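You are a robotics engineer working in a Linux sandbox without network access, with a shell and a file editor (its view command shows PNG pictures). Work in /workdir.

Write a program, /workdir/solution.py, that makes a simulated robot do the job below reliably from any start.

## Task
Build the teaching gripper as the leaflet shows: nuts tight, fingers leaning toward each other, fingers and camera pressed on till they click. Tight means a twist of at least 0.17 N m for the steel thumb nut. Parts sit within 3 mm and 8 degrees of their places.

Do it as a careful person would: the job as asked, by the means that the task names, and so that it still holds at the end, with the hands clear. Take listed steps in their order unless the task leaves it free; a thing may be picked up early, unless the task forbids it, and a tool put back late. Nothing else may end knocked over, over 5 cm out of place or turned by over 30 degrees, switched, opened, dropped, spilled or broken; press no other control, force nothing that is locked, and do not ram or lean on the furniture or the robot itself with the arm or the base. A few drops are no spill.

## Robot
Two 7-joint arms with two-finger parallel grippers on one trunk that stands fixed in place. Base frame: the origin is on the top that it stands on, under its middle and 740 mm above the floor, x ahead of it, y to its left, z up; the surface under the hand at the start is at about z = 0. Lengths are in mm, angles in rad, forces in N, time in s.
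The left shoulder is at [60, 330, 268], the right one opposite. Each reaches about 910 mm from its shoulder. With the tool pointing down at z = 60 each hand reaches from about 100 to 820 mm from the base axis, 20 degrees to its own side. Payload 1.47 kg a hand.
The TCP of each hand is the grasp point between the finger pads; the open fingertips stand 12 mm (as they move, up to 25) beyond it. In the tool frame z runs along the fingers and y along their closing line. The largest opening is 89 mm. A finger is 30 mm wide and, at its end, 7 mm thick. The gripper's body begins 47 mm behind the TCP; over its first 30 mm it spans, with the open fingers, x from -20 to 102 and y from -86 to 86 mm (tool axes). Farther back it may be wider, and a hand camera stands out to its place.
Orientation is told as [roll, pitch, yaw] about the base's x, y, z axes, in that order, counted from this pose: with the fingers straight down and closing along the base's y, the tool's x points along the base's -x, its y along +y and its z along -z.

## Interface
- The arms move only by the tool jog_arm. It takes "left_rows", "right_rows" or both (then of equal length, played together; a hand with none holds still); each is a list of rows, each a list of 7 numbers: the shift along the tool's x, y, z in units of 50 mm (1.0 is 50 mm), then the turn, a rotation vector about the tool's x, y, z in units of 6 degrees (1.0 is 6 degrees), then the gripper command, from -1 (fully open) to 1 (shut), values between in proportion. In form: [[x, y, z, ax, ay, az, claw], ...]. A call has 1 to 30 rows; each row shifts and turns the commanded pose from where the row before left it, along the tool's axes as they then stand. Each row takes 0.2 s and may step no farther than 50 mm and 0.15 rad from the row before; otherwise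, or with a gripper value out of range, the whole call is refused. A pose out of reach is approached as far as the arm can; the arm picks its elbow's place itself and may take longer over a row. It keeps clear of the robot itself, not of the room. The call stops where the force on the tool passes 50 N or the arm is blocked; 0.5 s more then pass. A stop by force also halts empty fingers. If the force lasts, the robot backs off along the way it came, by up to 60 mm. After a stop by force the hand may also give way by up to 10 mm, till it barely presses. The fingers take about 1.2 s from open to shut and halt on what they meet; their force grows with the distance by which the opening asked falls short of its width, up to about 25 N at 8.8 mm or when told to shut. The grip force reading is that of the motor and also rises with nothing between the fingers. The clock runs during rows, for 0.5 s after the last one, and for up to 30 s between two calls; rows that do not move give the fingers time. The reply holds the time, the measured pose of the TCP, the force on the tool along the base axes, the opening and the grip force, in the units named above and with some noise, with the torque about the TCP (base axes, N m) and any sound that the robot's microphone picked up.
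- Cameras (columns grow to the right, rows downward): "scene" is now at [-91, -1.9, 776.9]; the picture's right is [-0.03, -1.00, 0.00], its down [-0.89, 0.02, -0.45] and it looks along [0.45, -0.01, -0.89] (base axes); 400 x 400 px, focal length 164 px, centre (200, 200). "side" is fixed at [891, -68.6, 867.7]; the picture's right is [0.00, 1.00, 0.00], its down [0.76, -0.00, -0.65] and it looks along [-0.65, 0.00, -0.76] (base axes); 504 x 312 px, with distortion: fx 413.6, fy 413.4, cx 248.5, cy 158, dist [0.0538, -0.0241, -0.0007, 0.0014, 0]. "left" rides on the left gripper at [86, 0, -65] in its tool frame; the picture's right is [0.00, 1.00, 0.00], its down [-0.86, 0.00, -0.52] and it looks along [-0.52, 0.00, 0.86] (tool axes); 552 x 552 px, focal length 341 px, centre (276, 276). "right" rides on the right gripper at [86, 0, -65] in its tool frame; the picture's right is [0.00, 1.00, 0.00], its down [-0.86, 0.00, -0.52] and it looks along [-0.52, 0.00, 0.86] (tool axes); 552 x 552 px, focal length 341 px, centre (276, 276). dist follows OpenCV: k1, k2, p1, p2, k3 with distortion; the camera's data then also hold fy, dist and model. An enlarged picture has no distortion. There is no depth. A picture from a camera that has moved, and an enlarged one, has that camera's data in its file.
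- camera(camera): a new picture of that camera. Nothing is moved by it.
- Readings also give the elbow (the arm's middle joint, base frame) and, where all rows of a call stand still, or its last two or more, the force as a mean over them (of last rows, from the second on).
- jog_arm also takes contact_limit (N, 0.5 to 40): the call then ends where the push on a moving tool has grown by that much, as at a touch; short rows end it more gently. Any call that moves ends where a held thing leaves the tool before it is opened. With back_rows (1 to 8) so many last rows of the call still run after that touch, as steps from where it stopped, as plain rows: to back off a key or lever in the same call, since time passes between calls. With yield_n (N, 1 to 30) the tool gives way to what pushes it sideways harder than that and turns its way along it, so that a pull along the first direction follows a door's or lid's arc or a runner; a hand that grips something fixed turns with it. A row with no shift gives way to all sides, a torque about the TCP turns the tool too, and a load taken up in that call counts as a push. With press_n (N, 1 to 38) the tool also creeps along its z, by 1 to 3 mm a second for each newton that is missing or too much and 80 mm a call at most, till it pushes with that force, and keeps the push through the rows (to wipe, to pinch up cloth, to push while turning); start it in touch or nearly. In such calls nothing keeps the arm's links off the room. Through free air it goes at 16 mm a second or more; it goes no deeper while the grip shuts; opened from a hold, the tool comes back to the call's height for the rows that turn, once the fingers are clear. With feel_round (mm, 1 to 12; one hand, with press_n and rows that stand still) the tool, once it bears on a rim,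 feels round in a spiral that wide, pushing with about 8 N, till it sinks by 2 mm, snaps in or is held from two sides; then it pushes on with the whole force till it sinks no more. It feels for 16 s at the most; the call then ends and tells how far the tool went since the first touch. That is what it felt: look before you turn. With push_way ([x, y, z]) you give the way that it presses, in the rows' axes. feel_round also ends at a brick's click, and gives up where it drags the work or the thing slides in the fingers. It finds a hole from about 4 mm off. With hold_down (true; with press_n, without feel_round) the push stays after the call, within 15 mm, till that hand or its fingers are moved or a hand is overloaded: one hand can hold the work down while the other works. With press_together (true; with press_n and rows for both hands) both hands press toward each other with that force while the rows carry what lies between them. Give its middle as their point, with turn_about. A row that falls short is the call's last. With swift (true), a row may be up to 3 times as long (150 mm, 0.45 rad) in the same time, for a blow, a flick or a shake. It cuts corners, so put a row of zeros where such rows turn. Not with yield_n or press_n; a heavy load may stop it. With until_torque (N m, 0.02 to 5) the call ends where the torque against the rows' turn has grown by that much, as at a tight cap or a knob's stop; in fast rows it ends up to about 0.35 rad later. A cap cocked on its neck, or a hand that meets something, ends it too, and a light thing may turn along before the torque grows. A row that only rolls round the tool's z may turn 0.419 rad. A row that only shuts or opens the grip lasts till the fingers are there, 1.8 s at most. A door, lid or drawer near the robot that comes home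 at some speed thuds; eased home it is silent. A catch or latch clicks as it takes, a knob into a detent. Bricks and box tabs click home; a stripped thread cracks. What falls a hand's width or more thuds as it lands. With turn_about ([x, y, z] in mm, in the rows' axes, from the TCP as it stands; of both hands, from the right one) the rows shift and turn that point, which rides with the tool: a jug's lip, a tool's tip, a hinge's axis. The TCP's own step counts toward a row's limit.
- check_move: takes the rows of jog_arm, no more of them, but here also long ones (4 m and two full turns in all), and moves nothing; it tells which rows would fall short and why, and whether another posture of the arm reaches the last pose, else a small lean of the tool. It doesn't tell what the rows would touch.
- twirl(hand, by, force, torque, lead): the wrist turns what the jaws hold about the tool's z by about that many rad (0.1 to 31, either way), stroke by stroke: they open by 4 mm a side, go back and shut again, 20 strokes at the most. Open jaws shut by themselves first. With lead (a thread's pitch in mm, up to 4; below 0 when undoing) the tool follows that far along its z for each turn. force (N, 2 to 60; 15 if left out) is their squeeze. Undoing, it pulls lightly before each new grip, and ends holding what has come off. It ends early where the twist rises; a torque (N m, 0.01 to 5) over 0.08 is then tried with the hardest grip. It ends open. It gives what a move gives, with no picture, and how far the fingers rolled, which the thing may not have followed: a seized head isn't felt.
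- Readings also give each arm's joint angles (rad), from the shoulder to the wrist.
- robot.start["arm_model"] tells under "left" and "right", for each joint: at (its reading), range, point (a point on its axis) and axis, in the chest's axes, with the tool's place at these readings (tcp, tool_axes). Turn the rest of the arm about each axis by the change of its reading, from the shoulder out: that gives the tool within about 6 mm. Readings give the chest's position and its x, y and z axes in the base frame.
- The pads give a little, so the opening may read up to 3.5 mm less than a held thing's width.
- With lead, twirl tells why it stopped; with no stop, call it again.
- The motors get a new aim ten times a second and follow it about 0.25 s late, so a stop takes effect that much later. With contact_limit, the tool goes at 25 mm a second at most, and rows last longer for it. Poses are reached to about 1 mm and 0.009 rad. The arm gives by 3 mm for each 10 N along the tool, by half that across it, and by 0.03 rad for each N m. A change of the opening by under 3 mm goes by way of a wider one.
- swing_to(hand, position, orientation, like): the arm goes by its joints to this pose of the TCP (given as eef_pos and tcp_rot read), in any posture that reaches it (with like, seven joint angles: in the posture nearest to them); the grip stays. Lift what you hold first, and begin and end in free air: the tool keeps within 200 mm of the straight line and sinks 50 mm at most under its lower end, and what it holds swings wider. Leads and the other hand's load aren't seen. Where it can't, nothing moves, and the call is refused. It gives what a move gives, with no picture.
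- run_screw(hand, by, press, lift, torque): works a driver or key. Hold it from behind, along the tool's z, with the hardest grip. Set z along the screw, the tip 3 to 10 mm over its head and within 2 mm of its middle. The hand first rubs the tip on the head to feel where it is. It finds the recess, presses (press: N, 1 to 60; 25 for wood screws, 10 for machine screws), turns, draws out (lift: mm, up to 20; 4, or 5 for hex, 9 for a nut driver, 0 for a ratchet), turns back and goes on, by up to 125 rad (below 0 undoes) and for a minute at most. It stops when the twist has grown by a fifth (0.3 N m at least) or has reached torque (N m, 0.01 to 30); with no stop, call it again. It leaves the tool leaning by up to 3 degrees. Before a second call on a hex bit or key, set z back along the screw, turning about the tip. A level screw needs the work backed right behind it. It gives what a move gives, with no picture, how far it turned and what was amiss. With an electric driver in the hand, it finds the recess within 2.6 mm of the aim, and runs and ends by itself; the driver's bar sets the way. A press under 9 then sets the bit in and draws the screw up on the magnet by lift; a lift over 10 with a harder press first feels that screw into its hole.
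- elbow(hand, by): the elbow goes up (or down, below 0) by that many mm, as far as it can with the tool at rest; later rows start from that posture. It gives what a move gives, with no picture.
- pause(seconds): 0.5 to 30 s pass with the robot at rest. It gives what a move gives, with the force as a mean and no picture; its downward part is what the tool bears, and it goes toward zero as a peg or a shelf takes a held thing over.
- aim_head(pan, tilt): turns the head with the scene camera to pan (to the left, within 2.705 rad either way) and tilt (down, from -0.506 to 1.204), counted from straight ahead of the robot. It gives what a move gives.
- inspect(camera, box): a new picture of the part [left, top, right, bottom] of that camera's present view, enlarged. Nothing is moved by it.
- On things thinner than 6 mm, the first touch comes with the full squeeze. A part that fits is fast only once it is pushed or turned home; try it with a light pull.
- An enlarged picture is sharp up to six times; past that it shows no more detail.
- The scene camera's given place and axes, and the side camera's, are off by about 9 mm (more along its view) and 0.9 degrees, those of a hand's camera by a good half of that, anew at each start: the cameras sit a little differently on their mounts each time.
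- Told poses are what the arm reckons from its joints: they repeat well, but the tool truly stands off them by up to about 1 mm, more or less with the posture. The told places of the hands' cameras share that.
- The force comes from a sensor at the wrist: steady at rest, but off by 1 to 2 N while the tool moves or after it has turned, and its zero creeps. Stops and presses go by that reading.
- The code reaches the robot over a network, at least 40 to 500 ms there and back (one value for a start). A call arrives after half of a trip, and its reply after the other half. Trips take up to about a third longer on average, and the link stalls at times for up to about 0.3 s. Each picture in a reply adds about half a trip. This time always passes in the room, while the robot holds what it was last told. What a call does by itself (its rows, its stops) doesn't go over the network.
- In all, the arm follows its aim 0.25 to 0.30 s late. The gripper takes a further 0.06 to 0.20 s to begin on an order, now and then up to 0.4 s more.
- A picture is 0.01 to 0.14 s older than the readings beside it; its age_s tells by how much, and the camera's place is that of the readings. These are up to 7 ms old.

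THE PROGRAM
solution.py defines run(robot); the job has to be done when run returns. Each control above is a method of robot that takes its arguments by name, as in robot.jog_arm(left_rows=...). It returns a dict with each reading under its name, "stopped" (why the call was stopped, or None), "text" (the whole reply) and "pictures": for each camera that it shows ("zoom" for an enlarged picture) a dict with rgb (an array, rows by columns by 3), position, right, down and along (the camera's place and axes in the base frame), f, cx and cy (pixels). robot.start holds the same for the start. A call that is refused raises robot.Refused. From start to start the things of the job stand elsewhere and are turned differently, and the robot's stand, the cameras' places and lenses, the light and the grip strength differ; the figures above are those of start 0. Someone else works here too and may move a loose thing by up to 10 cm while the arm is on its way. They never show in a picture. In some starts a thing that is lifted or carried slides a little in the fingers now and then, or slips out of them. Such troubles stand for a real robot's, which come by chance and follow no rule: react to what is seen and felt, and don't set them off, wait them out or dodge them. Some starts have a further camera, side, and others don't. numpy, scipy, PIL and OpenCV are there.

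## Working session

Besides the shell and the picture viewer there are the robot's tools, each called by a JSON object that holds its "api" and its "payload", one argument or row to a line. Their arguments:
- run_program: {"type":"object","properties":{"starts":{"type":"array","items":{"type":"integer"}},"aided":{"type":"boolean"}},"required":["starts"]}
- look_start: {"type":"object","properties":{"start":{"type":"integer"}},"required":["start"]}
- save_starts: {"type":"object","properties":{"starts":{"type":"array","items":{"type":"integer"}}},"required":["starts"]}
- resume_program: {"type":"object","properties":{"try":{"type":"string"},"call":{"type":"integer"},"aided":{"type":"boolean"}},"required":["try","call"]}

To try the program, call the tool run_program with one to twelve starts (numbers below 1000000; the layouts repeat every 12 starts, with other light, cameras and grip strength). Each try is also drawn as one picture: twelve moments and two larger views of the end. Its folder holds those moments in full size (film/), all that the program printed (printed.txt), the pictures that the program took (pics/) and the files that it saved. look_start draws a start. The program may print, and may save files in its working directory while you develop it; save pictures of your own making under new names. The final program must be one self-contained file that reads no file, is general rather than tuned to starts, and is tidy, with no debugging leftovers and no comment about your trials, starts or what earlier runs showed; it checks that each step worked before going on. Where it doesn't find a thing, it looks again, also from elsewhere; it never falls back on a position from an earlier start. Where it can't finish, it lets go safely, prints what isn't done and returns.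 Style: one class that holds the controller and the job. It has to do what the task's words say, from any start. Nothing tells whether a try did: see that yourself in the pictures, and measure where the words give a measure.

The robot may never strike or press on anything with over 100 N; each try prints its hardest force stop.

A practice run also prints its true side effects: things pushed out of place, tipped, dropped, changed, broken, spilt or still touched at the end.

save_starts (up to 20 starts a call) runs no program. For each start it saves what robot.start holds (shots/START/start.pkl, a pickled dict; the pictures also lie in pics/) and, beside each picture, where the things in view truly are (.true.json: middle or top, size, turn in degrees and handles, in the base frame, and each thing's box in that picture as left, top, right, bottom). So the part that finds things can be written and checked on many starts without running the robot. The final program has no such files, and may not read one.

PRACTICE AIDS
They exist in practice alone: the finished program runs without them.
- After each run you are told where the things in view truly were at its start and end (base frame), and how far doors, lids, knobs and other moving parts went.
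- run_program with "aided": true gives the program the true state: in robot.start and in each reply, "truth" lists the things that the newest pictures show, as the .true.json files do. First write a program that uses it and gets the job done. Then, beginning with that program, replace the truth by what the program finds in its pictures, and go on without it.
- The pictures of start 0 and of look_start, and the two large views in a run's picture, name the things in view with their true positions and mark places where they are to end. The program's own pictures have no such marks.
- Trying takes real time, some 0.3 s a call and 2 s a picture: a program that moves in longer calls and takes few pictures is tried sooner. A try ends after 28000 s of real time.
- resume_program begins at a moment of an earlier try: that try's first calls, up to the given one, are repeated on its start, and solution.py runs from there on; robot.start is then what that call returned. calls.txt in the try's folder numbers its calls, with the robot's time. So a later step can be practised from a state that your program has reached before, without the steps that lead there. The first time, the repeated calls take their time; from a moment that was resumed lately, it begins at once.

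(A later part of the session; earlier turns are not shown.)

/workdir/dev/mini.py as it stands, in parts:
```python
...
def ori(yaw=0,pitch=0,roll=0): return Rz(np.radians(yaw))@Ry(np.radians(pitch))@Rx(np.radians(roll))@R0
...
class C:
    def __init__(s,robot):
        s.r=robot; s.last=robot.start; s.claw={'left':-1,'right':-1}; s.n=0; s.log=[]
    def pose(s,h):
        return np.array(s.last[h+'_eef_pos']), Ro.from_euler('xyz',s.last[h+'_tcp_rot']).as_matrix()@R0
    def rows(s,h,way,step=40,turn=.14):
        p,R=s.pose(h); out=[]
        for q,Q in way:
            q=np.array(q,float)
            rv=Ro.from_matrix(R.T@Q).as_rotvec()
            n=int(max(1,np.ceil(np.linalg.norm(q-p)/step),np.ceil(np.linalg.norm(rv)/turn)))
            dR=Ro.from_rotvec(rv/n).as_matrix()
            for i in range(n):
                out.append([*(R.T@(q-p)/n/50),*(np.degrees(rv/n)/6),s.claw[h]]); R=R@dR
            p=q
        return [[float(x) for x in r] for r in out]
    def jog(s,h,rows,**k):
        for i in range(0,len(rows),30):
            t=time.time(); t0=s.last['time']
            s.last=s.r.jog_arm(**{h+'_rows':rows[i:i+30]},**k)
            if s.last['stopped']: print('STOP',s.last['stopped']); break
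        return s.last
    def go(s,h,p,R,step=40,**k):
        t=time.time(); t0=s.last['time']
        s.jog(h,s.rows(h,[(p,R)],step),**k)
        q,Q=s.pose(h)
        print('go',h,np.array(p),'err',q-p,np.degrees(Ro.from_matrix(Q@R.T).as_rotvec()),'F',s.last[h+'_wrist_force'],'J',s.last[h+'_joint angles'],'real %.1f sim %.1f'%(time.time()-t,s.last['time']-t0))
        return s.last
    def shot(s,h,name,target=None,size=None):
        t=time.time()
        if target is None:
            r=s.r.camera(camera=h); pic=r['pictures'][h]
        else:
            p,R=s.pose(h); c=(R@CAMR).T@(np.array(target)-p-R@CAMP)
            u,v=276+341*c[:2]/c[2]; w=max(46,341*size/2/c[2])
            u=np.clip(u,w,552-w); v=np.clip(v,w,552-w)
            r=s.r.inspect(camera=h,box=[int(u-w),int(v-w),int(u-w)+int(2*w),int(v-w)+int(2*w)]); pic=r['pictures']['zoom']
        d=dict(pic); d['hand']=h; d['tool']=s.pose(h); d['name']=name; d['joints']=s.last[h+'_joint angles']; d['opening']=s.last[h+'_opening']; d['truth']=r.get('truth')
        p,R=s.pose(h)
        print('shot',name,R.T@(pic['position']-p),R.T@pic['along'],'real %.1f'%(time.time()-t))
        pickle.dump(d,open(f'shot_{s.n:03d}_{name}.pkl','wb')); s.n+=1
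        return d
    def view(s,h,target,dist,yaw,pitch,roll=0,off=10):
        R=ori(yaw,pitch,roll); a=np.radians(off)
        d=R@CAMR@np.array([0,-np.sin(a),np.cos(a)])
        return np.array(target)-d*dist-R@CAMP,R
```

{"api": "run_program", "payload": {
  "starts": [0],
  "aided": true
}}

```text
start 0: the program ran to its end; ended at 63 s after 81 calls; force stops 0; side effects: none; picture: runs/004_start0/film.png
truly, at the start (base frame, mm): brass pinion middle [236.0, 118.0, 6.0], turned -108.0 degrees; toothed rack middle [250.0, 276.0, 20.0], turned -101.0 degrees; toothed rack middle [337.0, 283.0, 20.0], turned -75.0 degrees; spacer middle [219.0, -90.0, 7.0], turned -117.0 degrees; spacer middle [120.0, -188.0, 7.0], turned -117.0 degrees; spacer middle [397.0, -123.0, 7.0], turned -89.0 degrees; spacer middle [207.0, -229.0, 7.0], turned -99.0 degrees; slotted cover middle [469.0, -313.0, 19.0], turned -93.0 degrees; rubber tip middle [263.0, 14.0, 12.0], turned -63.0 degrees; rubber tip middle [210.0, 5.0, 12.0], turned -77.0 degrees; steel thumb nut middle [187.0, -294.0, 8.0], turned -122.0 degrees; steel thumb nut middle [194.0, -372.0, 8.0], turned -90.0 degrees; steel thumb nut middle [318.0, -266.0, 8.0], turned -79.0 degrees; steel thumb nut middle [275.0, -332.0, 8.0], turned -117.0 degrees; gripper finger middle [370.0, 154.0, 34.0], turned -64.0 degrees; gripper finger middle [415.0, 276.0, 34.0], turned -88.0 degrees
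truly, at the end (base frame, mm): brass pinion middle [236.0, 118.0, 6.0], turned -108.0 degrees; toothed rack middle [250.0, 276.0, 20.0], turned -101.0 degrees; toothed rack middle [337.0, 283.0, 20.0], turned -75.0 degrees; spacer middle [219.0, -90.0, 7.0], turned -117.0 degrees; spacer middle [120.0, -188.0, 7.0], turned -117.0 degrees; spacer middle [397.0, -123.0, 7.0], turned -89.0 degrees; spacer middle [207.0, -229.0, 7.0], turned -99.0 degrees; slotted cover middle [469.0, -313.0, 19.0], turned -93.0 degrees; rubber tip middle [263.0, 14.0, 12.0], turned -63.0 degrees; rubber tip middle [210.0, 5.0, 12.0], turned -77.0 degrees; steel thumb nut middle [187.0, -294.0, 8.0], turned -122.0 degrees; steel thumb nut middle [194.0, -372.0, 8.0], turned -90.0 degrees; steel thumb nut middle [318.0, -266.0, 8.0], turned -79.0 degrees; steel thumb nut middle [275.0, -332.0, 8.0], turned -117.0 degrees; gripper finger middle [370.0, 154.0, 34.0], turned -64.0 degrees; gripper finger middle [415.0, 276.0, 34.0], turned -88.0 degrees
2.093, 0.077, 0.901, -2.459]
y [419.7, -0.2, 150.5] [0.0, 0.0, -0.003] [332.6   1.3 215.8] 0.5186 0.0001 shift [-0.8  0.3] pred [ 1.4 -0.6] [1.121, 0.162, -0.391, 2.093, 0.077, 0.901, -2.459]
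y [419.7, -0.2, 150.5] [0.0, 0.0, -0.003] [332.6   1.3 215.8] 0.5186 0.0002 shift [-0.9  0.3] pred [ 1.2 -0.6] [1.121, 0.162, -0.391, 2.093, 0.077, 0.901, -2.459]
y [419.7, -0.2, 150.5] [0.0, 0.0, -0.003] [332.6   1.3 215.8] 0.5186 0.0002 shift [-0.9  0.2] pred [ 1.2 -0.6] [1.121, 0.162, -0.391, 2.093, 0.077, 0.901, -2.459]
y [419.8, 1.2, 150.4] [0.0, 0.0, -0.003] [332.7   2.2 215.9] 0.5190 0.0001 shift [-14.9   0.4] pred [-12.   -3.4] [1.119, 0.159, -0.391, 2.094, 0.077, 0.901, -2.461]
y [419.7, 1.1, 150.4] [0.0, 0.0, -0.003] [332.7   2.2 215.9] 0.5190 0.0002 shift [-14.6   0.2] pred [-12.2  -3.4] [1.119, 0.161, -0.391, 2.094, 0.077, 0.901, -2.459]
y [419.7, 1.1, 150.5] [0.0, 0.0, -0.003] [332.7   2.2 215.9] 0.5190 0.0001 shift [-14.2   0.4] pred [-12.2  -3.4] [1.119, 0.161, -0.391, 2.094, 0.077, 0.901, -2.459]
-y [419.5, -0.1, 150.4] [0.0, 0.0, -0.003] [332.9   1.3 215.7] 0.5191 -0.0002 shift [0.1 0.7] pred [ 1.4 -7.2] [1.119, 0.162, -0.389, 2.093, 0.077, 0.901, -2.459]
-y [419.7, -1.0, 150.4] [0.0, 0.0, -0.003] [332.4   0.2 215.6] 0.5188 0.0001 shift [13.3  0.7] pred [17.2  2.2] [1.119, 0.164, -0.389, 2.089, 0.079, 0.902, -2.457]
-y [419.3, -2.0, 150.4] [0.0, 0.0, -0.003] [332.7  -0.6 215.7] 0.5189 -0.0001 shift [26.5  1. ] pred [28.9 -3.2] [1.121, 0.166, -0.387, 2.087, 0.079, 0.902, -2.457]
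y10 [419.4, -0.9, 150.4] [0.0, 0.0, -0.003] [332.7   0.5 215.5] 0.5188 -0.0000 shift [11.4  0.2] pred [13.1 -2.9] [1.119, 0.164, -0.387, 2.089, 0.079, 0.901, -2.457]
p [419.4, -0.8, 150.4] [0.0, 0.0, -0.003] [332.6   0.5 215.5] 0.5188 -0.0000 shift [11.5  0.7] pred [13.1 -1.2] [1.119, 0.164, -0.387, 2.089, 0.079, 0.901, -2.457]
y10 [419.4, 0.1, 150.1] [0.0, 0.0, -0.003] [332.4   1.6 215.2] 0.5186 0.0001 shift [-2.1  0.2] pred [-3.8  3. ] [1.119, 0.162, -0.389, 2.093, 0.077, 0.901, -2.459]
p [419.4, 0.1, 150.1] [0.0, 0.0, -0.003] [332.4   1.6 215.2] 0.5186 0.0002 shift [-2.3  0.4] pred [-3.8  3. ] [1.119, 0.162, -0.389, 2.093, 0.077, 0.901, -2.459]
y10 [419.6, 1.2, 150.2] [0.0, 0.0, -0.003] [332.7   2.6 215.5] 0.5190 -0.0000 shift [-15.8   0.1] pred [-17.8  -3.4] [1.117, 0.161, -0.389, 2.096, 0.077, 0.899, -2.459]
p [419.5, 1.2, 150.2] [0.0, 0.0, -0.003] [332.7   2.6 215.5] 0.5190 -0.0000 shift [-15.6   0.4] pred [-17.8  -3.4] [1.117, 0.161, -0.389, 2.096, 0.077, 0.899, -2.459]
```

```bash
cd /workdir; cat runs/004*/printed.txt
```

```text
go right [ 300 -350  330] err [0.6 1.  0.7] [0. 0. 0.] F [0.8, -0.2, 0.1] J [0.866, -1.03, -0.513, 2.377, -0.44, 1.717, -2.625] real 1.5 sim 2.4
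go left [420   0 150] err [ 0.3 -0.1  0. ] [ 0.229  0.114 -0.172] F [-0.2, 0.8, 0.1] J [1.121, 0.166, -0.393, 2.087, 0.079, 0.904, -2.459] real 1.2 sim 1.9
0 [420.3, -0.1, 150.0] [0.004, 0.002, -0.003] [332.5   1.4 215.2] 0.5190 -0.0000 shift [-0.2  0.1] pred [-0.3 -0. ] [1.121, 0.166, -0.393, 2.087, 0.079, 0.904, -2.459]
z [419.6, -0.2, 149.8] [0.0, 0.0, -0.003] [332.5   1.4 215.2] 0.5190 -0.0000 shift [-0.3  0.3] pred [-0.3 -0. ] [1.121, 0.164, -0.391, 2.093, 0.079, 0.899, -2.459]
z [419.6, -0.2, 149.8] [0.0, 0.0, -0.003] [332.5   1.4 215.2] 0.5190 -0.0000 shift [-0.2  0.3] pred [-0.3 -0. ] [1.121, 0.164, -0.391, 2.093, 0.079, 0.899, -2.459]
z [419.6, -0.2, 149.8] [0.0, 0.0, -0.003] [332.5   1.4 215.2] 0.5190 -0.0000 shift [-0.2  0.1] pred [-0.3 -0. ] [1.121, 0.164, -0.391, 2.093, 0.079, 0.899, -2.459]
x [419.6, -0.2, 149.8] [0.0, 0.0, -0.003] [332.5   1.4 215.2] 0.5190 -0.0000 shift [-0.2  0.1] pred [-0.1 -0. ] [1.121, 0.164, -0.391, 2.093, 0.079, 0.899, -2.459]
x [419.6, -0.2, 149.8] [0.0, 0.0, -0.003] [332.5   1.4 215.2] 0.5190 -0.0000 shift [-0.1  0.1] pred [-0.1 -0. ] [1.121, 0.164, -0.391, 2.093, 0.079, 0.899, -2.459]
x [419.6, -0.2, 149.8] [0.0, 0.0, -0.003] [332.5   1.4 215.2] 0.5190 -0.0000 shift [-0.2  0.2] pred [-0.3 -0. ] [1.121, 0.164, -0.391, 2.093, 0.079, 0.899, -2.459]
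x [418.6, -0.0, 150.9] [0.0, 0.0, -0.003] [331.6   1.3 216. ] 0.5187 -0.0002 shift [ 0.2 16.7] pred [ 1.6 16.1] [1.122, 0.159, -0.391, 2.094, 0.077, 0.901, -2.457]
x [418.6, 0.1, 150.8] [0.0, 0.0, -0.003] [331.7   1.4 216. ] 0.5187 0.0000 shift [-0.5 15.9] pred [-0.  14.4] [1.122, 0.159, -0.391, 2.094, 0.077, 0.901, -2.457]
x [418.6, 0.1, 150.8] [0.0, 0.0, -0.003] [331.7   1.4 216. ] 0.5187 0.0000 shift [-0.6 15.8] pred [-0.  14.4] [1.122, 0.159, -0.391, 2.094, 0.077, 0.901, -2.457]
x [418.6, 0.1, 150.8] [0.0, 0.0, -0.003] [331.7   1.4 216. ] 0.5187 0.0000 shift [-0.6 15.9] pred [-0.  14.4] [1.122, 0.159, -0.391, 2.094, 0.077, 0.901, -2.457]
x [418.6, 0.1, 150.8] [0.0, 0.0, -0.003] [331.7   1.4 216. ] 0.5187 0.0000 shift [-0.5 16. ] pred [-0.  14.4] [1.122, 0.159, -0.391, 2.094, 0.077, 0.901, -2.457]
x [418.6, 0.1, 150.8] [0.0, 0.0, -0.003] [331.1   1.6 215.9] 0.5185 0.0006 shift [-0.3 16.3] pred [-3.4 25.1] [1.122, 0.159, -0.391, 2.094, 0.077, 0.901, -2.457]
x [417.6, 0.1, 150.6] [0.0, 0.0, -0.003] [330.7   1.5 215.9] 0.5191 0.0001 shift [-1.1 31.1] pred [-1.9 30.2] [1.122, 0.157, -0.389, 2.098, 0.075, 0.901, -2.454]
x [417.5, 0.1, 150.6] [0.0, 0.0, -0.003] [330.7   1.5 215.9] 0.5191 -0.0000 shift [-0.8 31.4] pred [-1.9 30.2] [1.122, 0.157, -0.389, 2.098, 0.075, 0.901, -2.454]
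x [417.5, 0.1, 150.6] [0.0, 0.0, -0.003] [330.7   1.5 215.9] 0.5191 0.0001 shift [-1.2 31.2] pred [-1.9 30.2] [1.122, 0.157, -0.389, 2.098, 0.075, 0.901, -2.454]
-x [417.6, 0.1, 150.6] [0.0, 0.0, -0.003] [330.7   1.5 215.9] 0.5191 0.0001 shift [-1.1 31.2] pred [-1.9 30.2] [1.122, 0.157, -0.391, 2.098, 0.075, 0.901, -2.454]
-x [417.6, 0.1, 150.6] [0.0, 0.0, -0.003] [330.7   1.5 215.9] 0.5191 0.0001 shift [-0.9 31.5] pred [-1.9 30.2] [1.122, 0.157, -0.389, 2.098, 0.075, 0.901, -2.454]
-x [418.7, 0.0, 150.7] [0.0, 0.0, -0.003] [331.8   1.4 215.8] 0.5189 0.0001 shift [-0.9 15. ] pred [-0.  12.1] [1.121, 0.159, -0.391, 2.094, 0.077, 0.901, -2.457]
-x [418.6, 0.0, 150.7] [0.0, 0.0, -0.003] [331.7   1.4 215.8] 0.5189 0.0001 shift [-1. 16.] pred [-0.  13.8] [1.121, 0.159, -0.391, 2.094, 0.077, 0.901, -2.457]
-x [419.8, -0.2, 150.6] [0.0, 0.0, -0.003] [332.7   1.3 215.8] 0.5186 0.0002 shift [-0.6 -1.1] pred [ 1.4 -2.3] [1.121, 0.162, -0.391, 2.091, 0.079, 0.901, -2.459]
-x [419.7, -0.2, 150.5] [0.0, 0.0, -0.003] [332.6   1.3 215.8] 0.5186 0.0002 shift [-1.   0.1] pred [ 1.2 -0.6] [1.121, 0.162, -0.391, 2.093, 0.077, 0.901, -2.459]
y [419.7, -0.2, 150.5] [0.0, 0.0, -0.003] [332.6   1.3 215.8] 0.5186 0.0002 shift [-0.9  0.1] pred [ 1.2 -0.6] [1.121, 0.162, -0.391, 2.093, 0.077, 0.901, -2.459]
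y [419.7, -0.2, 150.5] [0.0, 0.0, -0.003] [332.6   1.3 215.8] 0.5186 0.0001 shift [-0.8  0.3] pred [ 1.4 -0.6] [1.121, 0.162, -0.391, 2.093, 0.077, 0.901, -2.459]
y [419.7, -0.2, 150.5] [0.0, 0.0, -0.003] [332.6   1.3 215.8] 0.5186 0.0001 shift [-0.8  0.3] pred [ 1.4 -0.6] [1.121, 0.162, -0.391, 2.093, 0.077, 0.901, -2.459]
y [419.7, -0.2, 150.5] [0.0, 0.0, -0.003] [332.6   1.3 215.8] 0.5186 0.0002 shift [-0.9  0.3] pred [ 1.2 -0.6] [1.121, 0.162, -0.391, 2.093, 0.077, 0.901, -2.459]
y [419.7, -0.2, 150.5] [0.0, 0.0, -0.003] [332.6   1.3 215.8] 0.5186 0.0002 shift [-0.9  0.2] pred [ 1.2 -0.6] [1.121, 0.162, -0.391, 2.093, 0.077, 0.901, -2.459]
y [419.8, 1.2, 150.4] [0.0, 0.0, -0.003] [332.7   2.2 215.9] 0.5190 0.0001 shift [-14.9   0.4] pred [-12.   -3.4] [1.119, 0.159, -0.391, 2.094, 0.077, 0.901, -2.461]
y [419.7, 1.1, 150.4] [0.0, 0.0, -0.003] [332.7   2.2 215.9] 0.5190 0.0002 shift [-14.6   0.2] pred [-12.2  -3.4] [1.119, 0.161, -0.391, 2.094, 0.077, 0.901, -2.459]
y [419.7, 1.1, 150.5] [0.0, 0.0, -0.003] [332.7   2.2 215.9] 0.5190 0.0001 shift [-14.2   0.4] pred [-12.2  -3.4] [1.119, 0.161, -0.391, 2.094, 0.077, 0.901, -2.459]
-y [419.5, -0.1, 150.4] [0.0, 0.0, -0.003] [332.9   1.3 215.7] 0.5191 -0.0002 shift [0.1 0.7] pred [ 1.4 -7.2] [1.119, 0.162, -0.389, 2.093, 0.077, 0.901, -2.459]
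-y [419.7, -1.0, 150.4] [0.0, 0.0, -0.003] [332.4   0.2 215.6] 0.5188 0.0001 shift [13.3  0.7] pred [17.2  2.2] [1.119, 0.164, -0.389, 2.089, 0.079, 0.902, -2.457]
-y [419.3, -2.0, 150.4] [0.0, 0.0, -0.003] [332.7  -0.6 215.7] 0.5189 -0.0001 shift [26.5  1. ] pred [28.9 -3.2] [1.121, 0.166, -0.387, 2.087, 0.079, 0.902, -2.457]
y10 [419.4, -0.9, 150.4] [0.0, 0.0, -0.003] [332.7   0.5 215.5] 0.5188 -0.0000 shift [11.4  0.2] pred [13.1 -2.9] [1.119, 0.164, -0.387, 2.089, 0.079, 0.901, -2.457]
p [419.4, -0.8, 150.4] [0.0, 0.0, -0.003] [332.6   0.5 215.5] 0.5188 -0.0000 shift [11.5  0.7] pred [13.1 -1.2] [1.119, 0.164, -0.387, 2.089, 0.079, 0.901, -2.457]
y10 [419.4, 0.1, 150.1] [0.0, 0.0, -0.003] [332.4   1.6 215.2] 0.5186 0.0001 shift [-2.1  0.2] pred [-3.8  3. ] [1.119, 0.162, -0.389, 2.093, 0.077, 0.901, -2.459]
p [419.4, 0.1, 150.1] [0.0, 0.0, -0.003] [332.4   1.6 215.2] 0.5186 0.0002 shift [-2.3  0.4] pred [-3.8  3. ] [1.119, 0.162, -0.389, 2.093, 0.077, 0.901, -2.459]
y10 [419.6, 1.2, 150.2] [0.0, 0.0, -0.003] [332.7   2.6 215.5] 0.5190 -0.0000 shift [-15.8   0.1] pred [-17.8  -3.4] [1.117, 0.161, -0.389, 2.096, 0.077, 0.899, -2.459]
p [419.5, 1.2, 150.2] [0.0, 0.0, -0.003] [332.7   2.6 215.5] 0.5190 -0.0000 shift [-15.6   0.4] pred [-17.8  -3.4] [1.117, 0.161, -0.389, 2.096, 0.077, 0.899, -2.459]
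```

```bash
cd /workdir && python3 - <<'EOF'
s=open('dev/mini.py').read()
s=s.replace("s.n=0; s.log=[]","s.n=0; s.log=[]; s.cmd={h:s.pose(h) for h in ('left','right')}")
s=s.replace("        p,R=s.pose(h); out=[]","        p,R=s.cmd[h]; out=[]")
s=s.replace("        s.jog(h,s.rows(h,[(p,R)],step),**k)\n","        s.jog(h,s.rows(h,[(p,R)],step)+([] if k else [[0,0,0,0,0,0,s.claw[h]]]*2),**k)\n        s.cmd[h]=s.pose(h) if s.last['stopped'] else (np.array(p,float),R)\n")
s=s.replace("d['name']=name;","d['name']=name; d['cmd']=s.cmd[h];")
open('dev/mini.py','w').write(s)
EOF
cat dev/mini.py - > solution.py <<'EOF'
def run(robot):
    c=C(robot)
    r=c.go('right',[300,-400,330],ori())
    def tour(h,name,T,dist,size,views,full=False):
        for yaw,pitch in views:
            p,R=c.view(h,T,dist,yaw,pitch)
            p0,R0_=c.cmd[h]
            while abs(yaw-c.yaw[h])>100:
                c.yaw[h]+=90*np.sign(yaw-c.yaw[h])
                c.go(h,[*p0[:2],max(p0[2],200)],ori(c.yaw[h]))
            c.yaw[h]=yaw
            c.go(h,p,R)
            if full: c.shot(h,name+'F')
            c.shot(h,name,T,size)
    c.yaw={'left':0,'right':0}
    B=[335,0,60]
    V=[(0,20),(0,-20),(80,-25),(170,-15),(260,-25)]
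    tour('left','base',B,240,230,[(0,20),(0,-25),(45,0),(90,-25),(90,20),(135,0),(180,-15),(180,15),(225,0),(270,-25)])
    tour('left','finger',[370,154,34],220,90,V[::-1])
    tour('left','camera',[405,100,15],220,80,V)
    tour('left','rack',[337,283,20],200,110,V[::-1])
    tour('left','pinion',[236,118,6],200,60,V[:3])
    tour('left','tip',[210,5,12],210,60,V[:3][::-1])
    c.go('left',[250,380,200],ori())
    for claw in (-1,-.5,0,.5,.7,1):
        c.claw['left']=claw; c.jog('left',[[0,0,0,0,0,0,claw]]*3); print(claw,c.last['left_opening']); c.shot('left','hand')
    c.claw['left']=-1
    c.go('left',[300,400,330],ori())
    tour('right','base',B,240,230,[(0,20),(0,-25),(90,-25),(90,20),(180,-15),(270,-25)])
    tour('right','nut',[318,-266,8],190,60,V[:3][::-1])
    tour('right','spacer',[207,-229,7],190,60,V[:3])
    tour('right','cover',[469,-313,19],240,240,[(90,-30),(45,-30),(0,-30),(0,20)])
EOF
```

```text
(no output)
```

{"api": "run_program", "payload": {
  "starts": [0],
  "aided": true
}}

```text
start 0: the program crashed; ended at 130 s after 104 calls; force stops 0; side effects: none; picture: runs/005_start0/film.png
truly, at the start (base frame, mm): brass pinion middle [236.0, 118.0, 6.0], turned -108.0 degrees; toothed rack middle [250.0, 276.0, 20.0], turned -101.0 degrees; toothed rack middle [337.0, 283.0, 20.0], turned -75.0 degrees; spacer middle [219.0, -90.0, 7.0], turned -117.0 degrees; spacer middle [120.0, -188.0, 7.0], turned -117.0 degrees; spacer middle [397.0, -123.0, 7.0], turned -89.0 degrees; spacer middle [207.0, -229.0, 7.0], turned -99.0 degrees; slotted cover middle [469.0, -313.0, 19.0], turned -93.0 degrees; rubber tip middle [263.0, 14.0, 12.0], turned -63.0 degrees; rubber tip middle [210.0, 5.0, 12.0], turned -77.0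 degrees; steel thumb nut middle [187.0, -294.0, 8.0], turned -122.0 degrees; steel thumb nut middle [194.0, -372.0, 8.0], turned -90.0 degrees; steel thumb nut middle [318.0, -266.0, 8.0], turned -79.0 degrees; steel thumb nut middle [275.0, -332.0, 8.0], turned -117.0 degrees; gripper finger middle [370.0, 154.0, 34.0], turned -64.0 degrees; gripper finger middle [415.0, 276.0, 34.0], turned -88.0 degrees
truly, at the end (base frame, mm): brass pinion middle [236.0, 118.0, 6.0], turned -108.0 degrees; toothed rack middle [250.0, 276.0, 20.0], turned -101.0 degrees; toothed rack middle [337.0, 283.0, 20.0], turned -75.0 degrees; spacer middle [219.0, -90.0, 7.0], turned -117.0 degrees; spacer middle [120.0, -188.0, 7.0], turned -117.0 degrees; spacer middle [397.0, -123.0, 7.0], turned -89.0 degrees; spacer middle [207.0, -229.0, 7.0], turned -99.0 degrees; slotted cover middle [469.0, -313.0, 19.0], turned -93.0 degrees; rubber tip middle [263.0, 14.0, 12.0], turned -63.0 degrees; rubber tip middle [210.0, 5.0, 12.0], turned -77.0 degrees; steel thumb nut middle [187.0, -294.0, 8.0], turned -122.0 degrees; steel thumb nut middle [194.0, -372.0, 8.0], turned -90.0 degrees; steel thumb nut middle [318.0, -266.0, 8.0], turned -79.0 degrees; steel thumb nut middle [275.0, -332.0, 8.0], turned -117.0 degrees; gripper finger middle [370.0, 154.0, 34.0], turned -64.0 degrees; gripper finger middle [415.0, 276.0, 34.0], turned -88.0 degrees
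, 1.583, -2.587] real 1.0 sim 1.1
shot nut [ 86.534  -0.453 -63.723] [-0.519 -0.002  0.855] real 0.8
go right [ 295.981 -266.     119.373] err [  4.619 316.2    72.527] [-31.121  20.035  56.305] F [0.4, -0.7, 0.0] J [3.06, -0.798, -1.569, 1.892, -0.916, 1.684, -2.478] real 0.6 sim 1.1
shot nut [ 86.462  -0.07  -63.877] [-0.518 -0.     0.855] real 0.8
go right [ 372.722 -266.     107.47 ] err [-72.422 316.3    84.63 ] [-10.02  -15.6    63.429] F [0.2, -0.6, 0.2] J [3.061, -0.796, -1.569, 1.892, -0.915, 1.684, -2.48] real 0.7 sim 1.0
shot nut [ 86.599  -0.124 -63.572] [-0.52  -0.001  0.854] real 0.9
go right [ 261.722 -229.     106.47 ] err [-38.622 195.1    60.53 ] [ -9.789 -15.51   63.604] F [0.4, -0.7, 0.4] J [2.723, -0.833, -1.269, 2.32, -0.862, 1.613, -2.309] real 1.3 sim 1.9
shot spacer [ 86.477  -0.064 -63.862] [-0.519 -0.     0.855] real 1.3
go right [ 184.981 -229.     118.373] err [  2.519 126.3    49.827] [ -9.926 -15.571  63.636] F [0.7, -0.8, 0.0] J [2.025, -1.541, -0.705, 3.115, -1.248, 1.464, -2.269] real 1.2 sim 2.3
shot spacer [ 87.339  -0.191 -64.015] [-0.519 -0.001  0.855] real 1.0
go right [ 201.505 -260.161  116.03 ] err [  1.195 159.361  57.07 ] [ -6.547 -16.212  21.916] F [0.9, -1.0, 0.4] J [2.196, -2.021, -0.941, 2.997, -1.356, 1.836, -3.063] real 1.2 sim 2.1
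shot spacer [ 87.031   0.489 -64.222] [-0.519 -0.002  0.855] real 0.9
go right [ 469.    -392.972  156.212] err [-263.1    293.372   19.088] [-10.051 -17.116  11.234] F [1.0, -1.0, 0.4] J [2.211, -2.021, -0.935, 2.985, -1.358, 1.847, -3.061] real 0.7 sim 1.1
Traceback (most recent call last):
  File "solution.py", line 88, in run
    tour('right','cover',[469,-313,19],240,240,[(90,-30),(45,-30),(0,-30),(0,20)])
    ~~~~^^^^^^^^^^^^^^^^^^^^^^^^^^^^^^^^^^^^^^^^^^^^^^^^^^^^^^^^^^^^^^^^^^^^^^^^^^
  File "solution.py", line 70, in tour
    c.shot(h,name,T,size)
    ~~~~~~^^^^^^^^^^^^^^^
  File "solution.py", line 47, in shot
    r=s.r.inspect(camera=h,box=[int(u-w),int(v-w),int(u-w)+int(2*w),int(v-w)+int(2*w)]); pic=r['pictures']['zoom']
Refused: -1893 is not a number from 0 to 552
```

```bash
cd /workdir; grep -v ^shot runs/005*/printed.txt | cut -c1-190; cat > dev/sheet.py <<'EOF'
import sys,glob,pickle,numpy as np,cv2
def sheet(ims,out,cols=3,size=None):
    if size: ims=[cv2.resize(i,(size,size),interpolation=cv2.INTER_AREA) for i in ims]
    h=max(i.shape[0] for i in ims); w=max(i.shape[1] for i in ims)
    W=np.zeros((h*((len(ims)+cols-1)//cols),w*cols,3),np.uint8)
    for k,i in enumerate(ims): W[k//cols*h:k//cols*h+i.shape[0],k%cols*w:k%cols*w+i.shape[1]]=i
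    cv2.imwrite(out,W[:,:,::-1])
if __name__=='__main__':
    fs=[f for g in sys.argv[3:] for f in sorted(glob.glob(g))]
    sheet([pickle.load(open(f,'rb'))['rgb'] if f.endswith('pkl') else cv2.imread(f)[:,:,::-1] for f in fs],sys.argv[1],int(sys.argv[2]))
EOF
python3 dev/sheet.py pics/a.png 3 'runs/005*/shot_00[0-8]_base.pkl'
```

```text
go right [ 300 -400  330] err [-0.2 -0.3 -0.2] [0. 0. 0.] F [0.3, -0.1, -0.1] J [0.813, -1.079, -0.581, 2.351, -0.515, 1.763, -2.737] real 1.4 sim 2.4
go left [388.706   0.    209.46 ] err [-0.306 -0.1   -0.16 ] [-0.001 -0.29  -0.229] F [0.0, 0.3, -0.3] J [1.098, 0.236, -0.459, 1.806, 0.307, 1.417, -2.604] real 1.2 sim 2.1
go left [267.292   0.    203.66 ] err [-0.392  0.2    0.14 ] [-0.104 -0.038 -0.278] F [0.0, -0.2, -0.2] J [1.288, -0.353, -0.087, 2.538, -0.579, 0.874, -1.583] real 1.6 sim 2.5
go left [334.539  -0.461 218.815] err [-0.039  0.061  0.385] [ 0.081  0.081 -0.309] F [-0.3, -0.4, -0.4] J [1.171, -0.124, -0.283, 2.199, -0.04, 1.065, -1.452] real 1.8 sim 2.6
go left [335.    -67.708 203.66 ] err [-0.3    0.408 -0.06 ] [ 0.21  -0.104  0.02 ] F [-0.4, -0.8, -0.2] J [1.237, 0.384, -0.202, 1.604, -0.145, 1.543, -0.503] real 2.0 sim 2.7
go left [335.     53.706 209.46 ] err [-0.2    0.394  0.34 ] [ 0.004 -0.    -0.16 ] F [0.0, -0.7, -0.1] J [1.141, -0.447, -0.454, 2.574, 0.108, 0.747, -0.941] real 2.0 sim 2.4
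go left [335.461  -0.461 218.815] err [-0.461  0.161  0.585] [-0.162  0.    -0.069] F [-0.3, -0.8, 0.0] J [1.019, -0.122, -0.138, 2.201, -0.017, 1.061, 0.103] real 2.0 sim 2.7
go left [376.734  -0.    213.235] err [-0.134  0.1    0.365] [ 0.    -0.103  0.023] F [-0.4, -0.9, -0.2] J [0.913, 0.126, -0.201, 1.913, 0.199, 1.309, 0.639] real 1.8 sim 2.4
go left [294.525   0.    213.572] err [-0.225  0.4    0.828] [-0.166 -0.126 -0.011] F [-0.1, -0.9, 0.0] J [1.07, -0.297, -0.014, 2.431, -0.298, 0.895, 1.232] real 1.9 sim 2.1
go left [335.461   0.461 218.815] err [-0.261  0.139  0.685] [ 0.081 -0.081 -0.103] F [-0.5, -0.7, 0.1] J [0.948, -0.122, -0.068, 2.203, -0.012, 1.063, 1.669] real 1.6 sim 2.5
go left [335.     67.708 203.66 ] err [-0.3    0.392  0.64 ] [ 0.076  0.052 -0.15 ] F [-0.2, -0.4, -0.4] J [0.852, -0.461, -0.234, 2.644, 0.377, 0.721, 1.939] real 1.9 sim 2.6
go left [379.252 206.472 163.808] err [0.448 0.128 0.692] [ 0.17  -0.136 -0.162] F [-0.4, -0.5, -0.2] J [0.74, -0.407, -0.595, 2.625, 0.274, 0.874, 1.4] real 1.2 sim 2.0
go left [399.477 148.802 171.088] err [-0.077 -0.202  0.812] [ 0.186  0.095 -0.22 ] F [-0.4, -0.9, -0.3] J [0.991, -0.019, -0.538, 2.196, 0.063, 1.216, 0.25] real 3.0 sim 3.7
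go left [360.748 101.528 163.808] err [-0.548  0.272  0.492] [-0.084 -0.038 -0.211] F [0.1, -0.7, -0.1] J [1.133, -0.026, -0.288, 2.26, -0.372, 1.21, -0.717] real 2.6 sim 3.6
go left [328.235 154.    167.958] err [-0.535 -0.2    0.342] [-0.269 -0.225 -0.27 ] F [-0.1, -0.1, -0.1] J [1.159, -0.723, -0.485, 2.848, -0.777, 0.829, -1.901] real 2.1 sim 3.3
go left [424.112 154.    163.464] err [ 0.288 -0.4    0.536] [-0.269 -0.003 -0.303] F [0.0, 0.1, -0.5] J [1.475, 0.271, -1.171, 2.056, 0.353, 1.344, -3.016] real 1.7 sim 2.2
go left [459.112 100.    144.464] err [ 0.288 -0.3    1.236] [-0.269 -0.003 -0.303] F [0.2, -0.2, -0.3] J [1.274, 0.483, -0.96, 1.848, 0.503, 1.396, -3.032] real 1.2 sim 1.7
go left [363.235 100.    148.958] err [-0.135 -0.1    0.542] [ 0.     0.004 -0.172] F [0.2, 0.0, 0.3] J [1.367, -0.407, -0.646, 2.676, -0.799, 0.681, -1.81] real 1.6 sim 2.2
go left [395.748  47.528 144.808] err [-0.348 -0.328  0.392] [-0.057  0.116 -0.253] F [-0.3, -0.7, -0.5] J [1.4, 0.236, -0.571, 2.044, -0.234, 1.178, -0.806] real 2.4 sim 3.3
go left [434.477  94.802 152.088] err [-0.177 -0.302  0.612] [-0.033  0.134  0.011] F [-0.4, -0.7, -0.2] J [1.241, 0.251, -0.775, 2.002, 0.265, 1.227, 0.162] real 2.6 sim 3.6
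go left [414.252 152.472 144.808] err [-0.352  0.328  0.392] [-0.094  0.017 -0.096] F [-0.3, -0.6, -0.3] J [1.166, -0.227, -0.88, 2.512, 0.384, 0.759, 1.412] real 2.4 sim 3.7
go left [343.747 321.265 135.956] err [ 0.053 -0.065  0.844] [-0.094  0.017 -0.096] F [-0.4, -0.8, -0.3] J [0.663, -0.607, -0.923, 2.721, -0.068, 0.96, 1.309] real 1.5 sim 2.3
go left [354.854 279.852 140.941] err [ 0.646 -0.152  0.759] [-0.077  0.2   -0.203] F [-0.3, -0.9, -0.5] J [1.187, -0.433, -0.977, 2.51, -0.347, 1.185, 0.305] real 2.8 sim 3.6
go left [330.253 244.735 135.956] err [-0.353 -0.135  0.944] [ 0.131  0.188 -0.205] F [-0.2, -0.8, -0.4] J [1.478, -0.557, -0.843, 2.662, -0.803, 1.293, -0.583] real 2.8 sim 3.7
go left [308.399 283.    138.901] err [0.601 0.5   0.399] [ 0.053 -0.111 -0.496] F [0.4, -0.3, -0.4] J [1.047, -1.538, -0.92, 3.082, -1.216, 1.386, -2.122] real 2.3 sim 3.2
go left [391.519 283.    129.468] err [0.181 0.2   0.932] [-0.108 -0.175 -0.19 ] F [-0.2, 0.3, -0.3] J [1.778, -1.073, -1.415, 2.276, -0.824, 1.583, -2.271] real 1.3 sim 2.3
go left [290.519 118.    115.468] err [-0.219  0.6    0.832] [-0.109 -0.29  -0.248] F [0.3, 0.1, -0.1] J [2.115, -1.012, -1.4, 2.461, -0.73, 1.319, -1.845] real 1.7 sim 2.2
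go left [207.399 118.    124.901] err [0.001 1.1   0.999] [ 0.    -0.111  0.   ] F [0.1, 0.0, -0.2] J [1.878, -0.956, -0.719, 2.967, -1.026, 1.183, -1.236] real 1.7 sim 2.3
go left [229.253  79.735 121.956] err [-0.553  0.765  1.044] [ 0.094 -0.017 -0.187] F [-0.2, -0.5, -0.1] J [2.004, -0.176, -0.843, 2.473, -0.384, 1.199, -0.34] real 2.2 sim 3.2
go left [202.    -40.368 134.882] err [-1.1    0.768  0.318] [ 0.094 -0.017 -0.302] F [-0.3, -0.9, -0.1] J [2.061, 0.253, -0.796, 2.08, -0.028, 1.271, -0.49] real 1.3 sim 2.1
go left [174.817   5.    138.429] err [-0.717  1.5    0.871] [-0.215  0.005 -0.479] F [-0.3, -0.2, -0.2] J [2.117, -0.424, -0.696, 2.655, -0.792, 0.942, -1.169] real 2.7 sim 3.3
go left [264.315   5.    131.466] err [-0.615  1.     0.934] [-0.001 -0.176 -0.401] F [-0.2, 0.2, -0.4] J [2.508, -0.538, -1.557, 2.304, -0.284, 1.072, -1.976] real 1.7 sim 2.2
go left [250 380 200] err [0.5 1.  1.1] [-0.115 -0.114 -0.115] F [-0.1, -0.1, -0.3] J [0.946, -1.6, -0.745, 2.786, -0.784, 1.855, -2.445] real 2.7 sim 3.3
-1 88.8
-0.5 66.7
0 44.8
0.5 21.9
0.7 12.7
1 0.0
go left [300 400 330] err [1.2 0.4 1. ] [ 0.     0.    -0.115] F [-0.2, 0.1, -0.2] J [1.143, -1.278, -0.637, 2.309, -0.66, 1.955, -2.494] real 1.6 sim 2.0
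go right [388.706   0.    209.46 ] err [ 0.194  0.6   -0.36 ] [-0.162  0.111  0.174] F [0.2, -0.1, -0.1] J [1.22, 0.264, -0.602, 1.794, 0.346, 1.438, -2.632] real 2.6 sim 3.3
go right [267.292   0.    203.66 ] err [ 0.208 -0.     0.04 ] [-0.    -0.096 -0.115] F [0.8, -0.5, -0.3] J [1.44, -0.358, -0.23, 2.527, -0.639, 0.908, -1.534] real 1.6 sim 2.4
go right [335.    -67.708 203.66 ] err [-1.2    1.508 -0.06 ] [-0.018  0.104 -1.258] F [0.9, -0.9, 0.4] J [2.306, -1.983, -1.018, 2.532, -1.405, 1.785, -3.061] real 3.0 sim 3.7
go right [335.     53.706 209.46 ] err [ 2.7   -5.906 -0.26 ] [ 2.179 -0.139 -1.555] F [0.2, -0.7, 0.4] J [3.061, -0.942, -1.539, 1.712, -0.92, 1.822, -3.058] real 2.1 sim 2.9
go right [376.734  -0.    213.235] err [-37.334  42.5    -3.735] [-23.404 -23.054 -81.499] F [0.4, -1.1, 0.7] J [3.06, -1.269, -1.29, 1.74, -1.164, 2.042, -3.061] real 1.5 sim 2.0
go right [335.     67.708 203.66 ] err [  4.3   -25.208   4.84 ] [   0.482  -59.604 -163.255] F [0.4, -0.9, 0.6] J [3.06, -1.271, -1.292, 1.744, -1.164, 2.04, -3.061] real 0.6 sim 1.1
go right [335.     67.708 203.66 ] err [  5.5   -26.608   6.34 ] [ -10.017  -20.791 -103.543] F [0.2, -0.6, 0.2] J [3.06, -0.796, -1.62, 1.761, -0.873, 1.749, -2.864] real 1.1 sim 1.7
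go right [ 312.505 -297.161  117.03 ] err [-13.505 347.161  74.77 ] [-40.381  -2.348 -19.517] F [0.3, -0.5, 0.1] J [3.061, -0.656, -1.651, 1.908, -0.805, 1.583, -2.587] real 1.0 sim 1.1
go right [ 295.981 -266.     119.373] err [  4.619 316.2    72.527] [-31.121  20.035  56.305] F [0.4, -0.7, 0.0] J [3.06, -0.798, -1.569, 1.892, -0.916, 1.684, -2.478] real 0.6 sim 1.1
go right [ 372.722 -266.     107.47 ] err [-72.422 316.3    84.63 ] [-10.02  -15.6    63.429] F [0.2, -0.6, 0.2] J [3.061, -0.796, -1.569, 1.892, -0.915, 1.684, -2.48] real 0.7 sim 1.0
go right [ 261.722 -229.     106.47 ] err [-38.622 195.1    60.53 ] [ -9.789 -15.51   63.604] F [0.4, -0.7, 0.4] J [2.723, -0.833, -1.269, 2.32, -0.862, 1.613, -2.309] real 1.3 sim 1.9
go right [ 184.981 -229.     118.373] err [  2.519 126.3    49.827] [ -9.926 -15.571  63.636] F [0.7, -0.8, 0.0] J [2.025, -1.541, -0.705, 3.115, -1.248, 1.464, -2.269] real 1.2 sim 2.3
go right [ 201.505 -260.161  116.03 ] err [  1.195 159.361  57.07 ] [ -6.547 -16.212  21.916] F [0.9, -1.0, 0.4] J [2.196, -2.021, -0.941, 2.997, -1.356, 1.836, -3.063] real 1.2 sim 2.1
go right [ 469.    -392.972  156.212] err [-263.1    293.372   19.088] [-10.051 -17.116  11.234] F [1.0, -1.0, 0.4] J [2.211, -2.021, -0.935, 2.985, -1.358, 1.847, -3.061] real 0.7 sim 1.1
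Traceback (most recent call last):
  File "solution.py", line 88, in run
    tour('right','cover',[469,-313,19],240,240,[(90,-30),(45,-30),(0,-30),(0,20)])
    ~~~~^^^^^^^^^^^^^^^^^^^^^^^^^^^^^^^^^^^^^^^^^^^^^^^^^^^^^^^^^^^^^^^^^^^^^^^^^^
  File "solution.py", line 70, in tour
    c.shot(h,name,T,size)
    ~~~~~~^^^^^^^^^^^^^^^
  File "solution.py", line 47, in shot
    r=s.r.inspect(camera=h,box=[int(u-w),int(v-w),int(u-w)+int(2*w),int(v-w)+int(2*w)]); pic=r['pictures']['zoom']
Refused: -1893 is not a number from 0 to 552
```

View /workdir/pics/a.png

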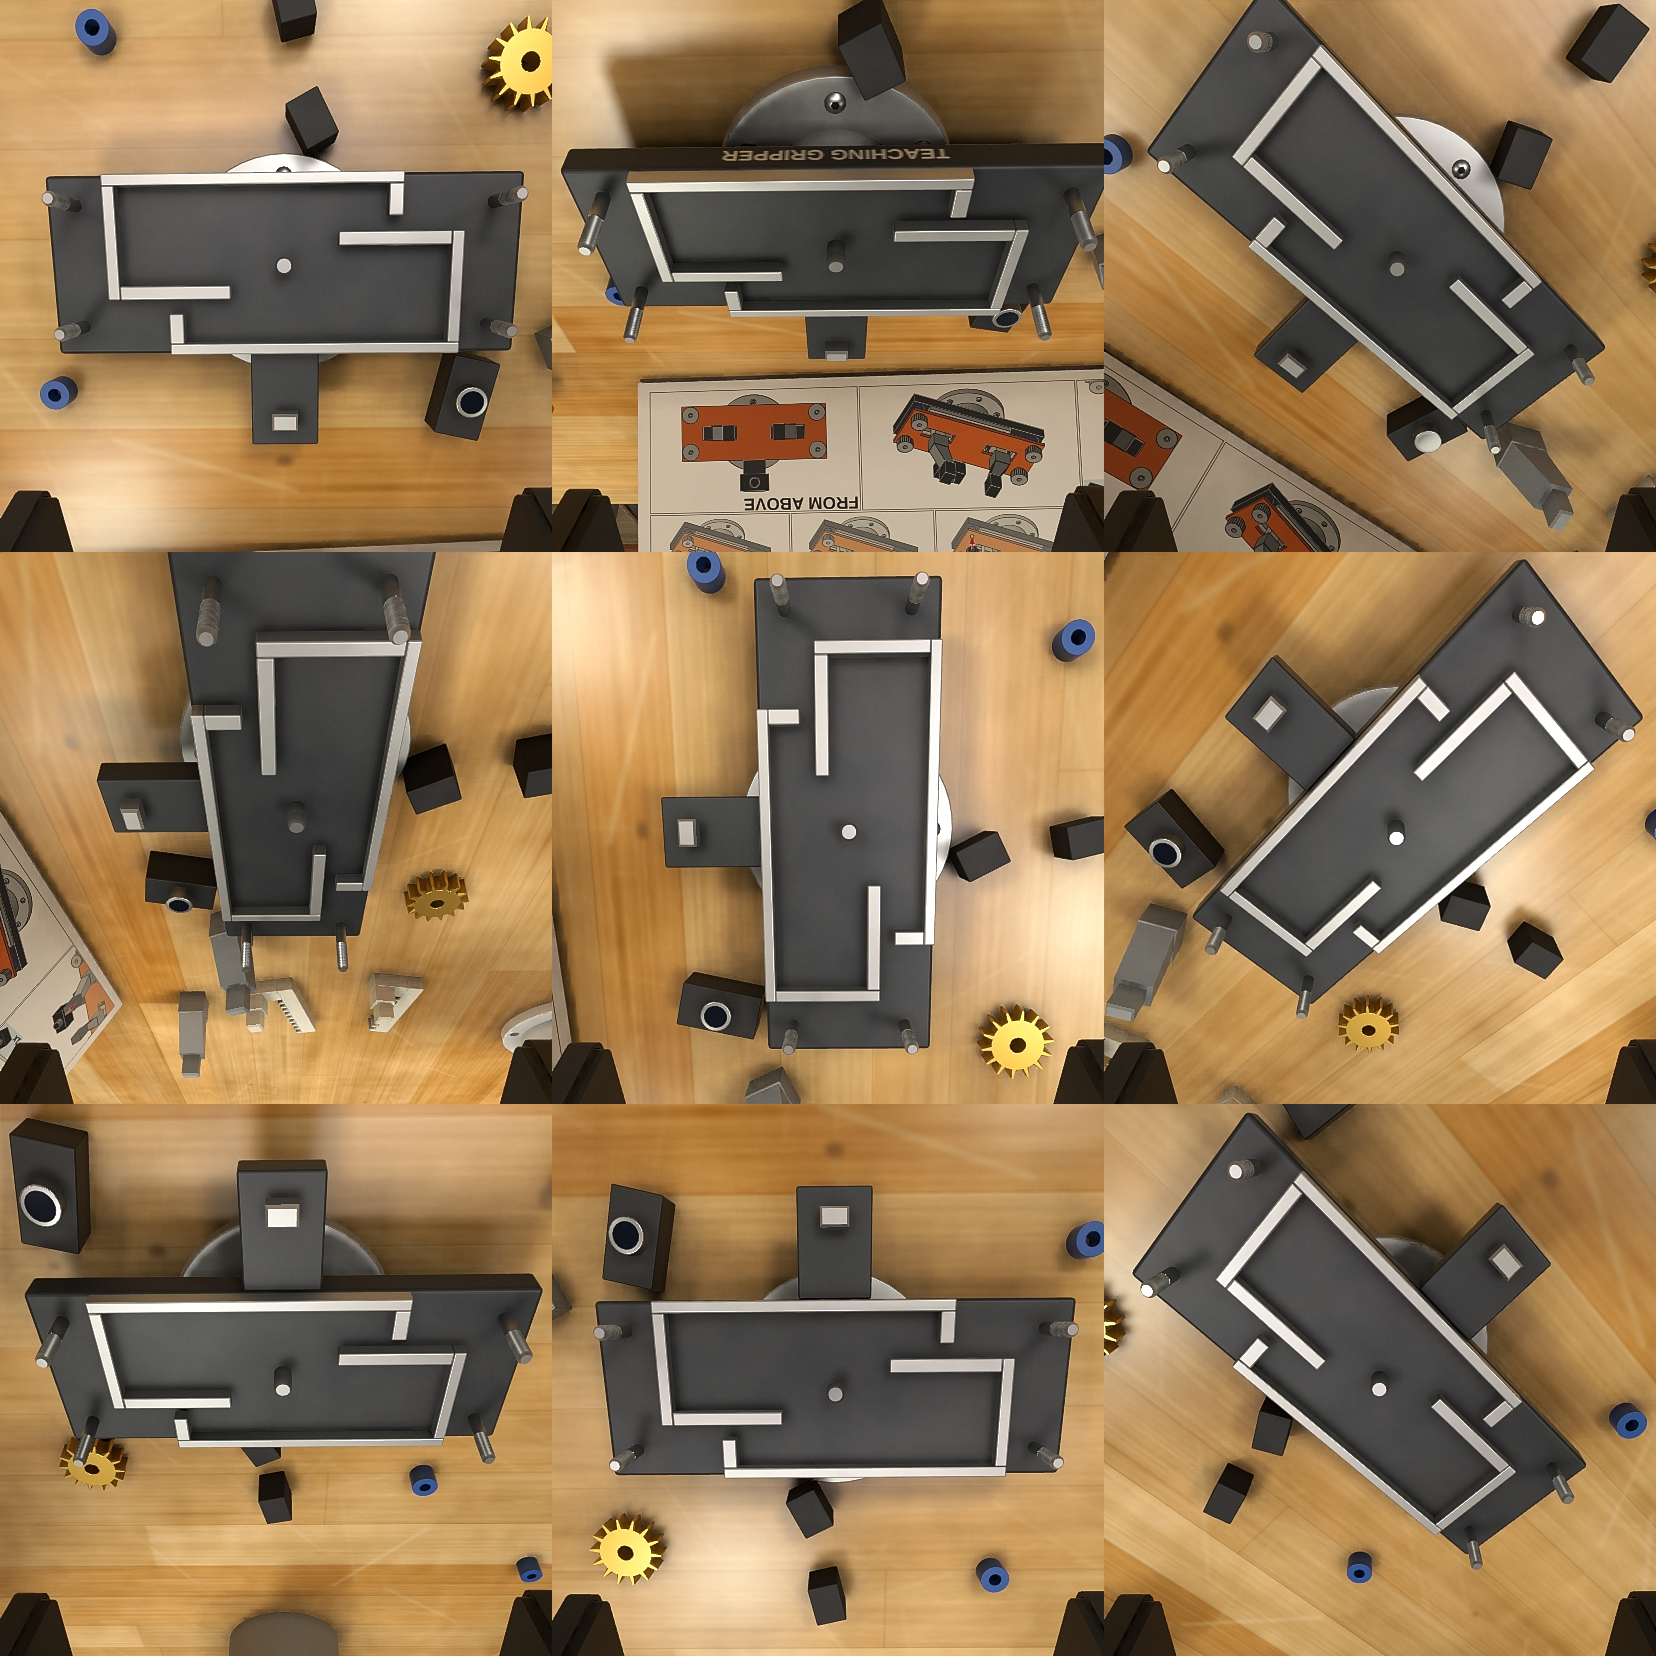

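```bash
cd /workdir; python3 dev/sheet.py pics/a.png 3 'runs/005*/shot_*_finger.pkl' 'runs/005*/shot_01[678]_camera.pkl' 'runs/005*/shot_029_tip.pkl';  python3 dev/sheet.py pics/b.png 3 'runs/005*/shot_*_rack.pkl' 'runs/005*/shot_02[56]_pinion.pkl' 'runs/005*/shot_03[46]_hand.pkl'
```

```text
(no output)
```

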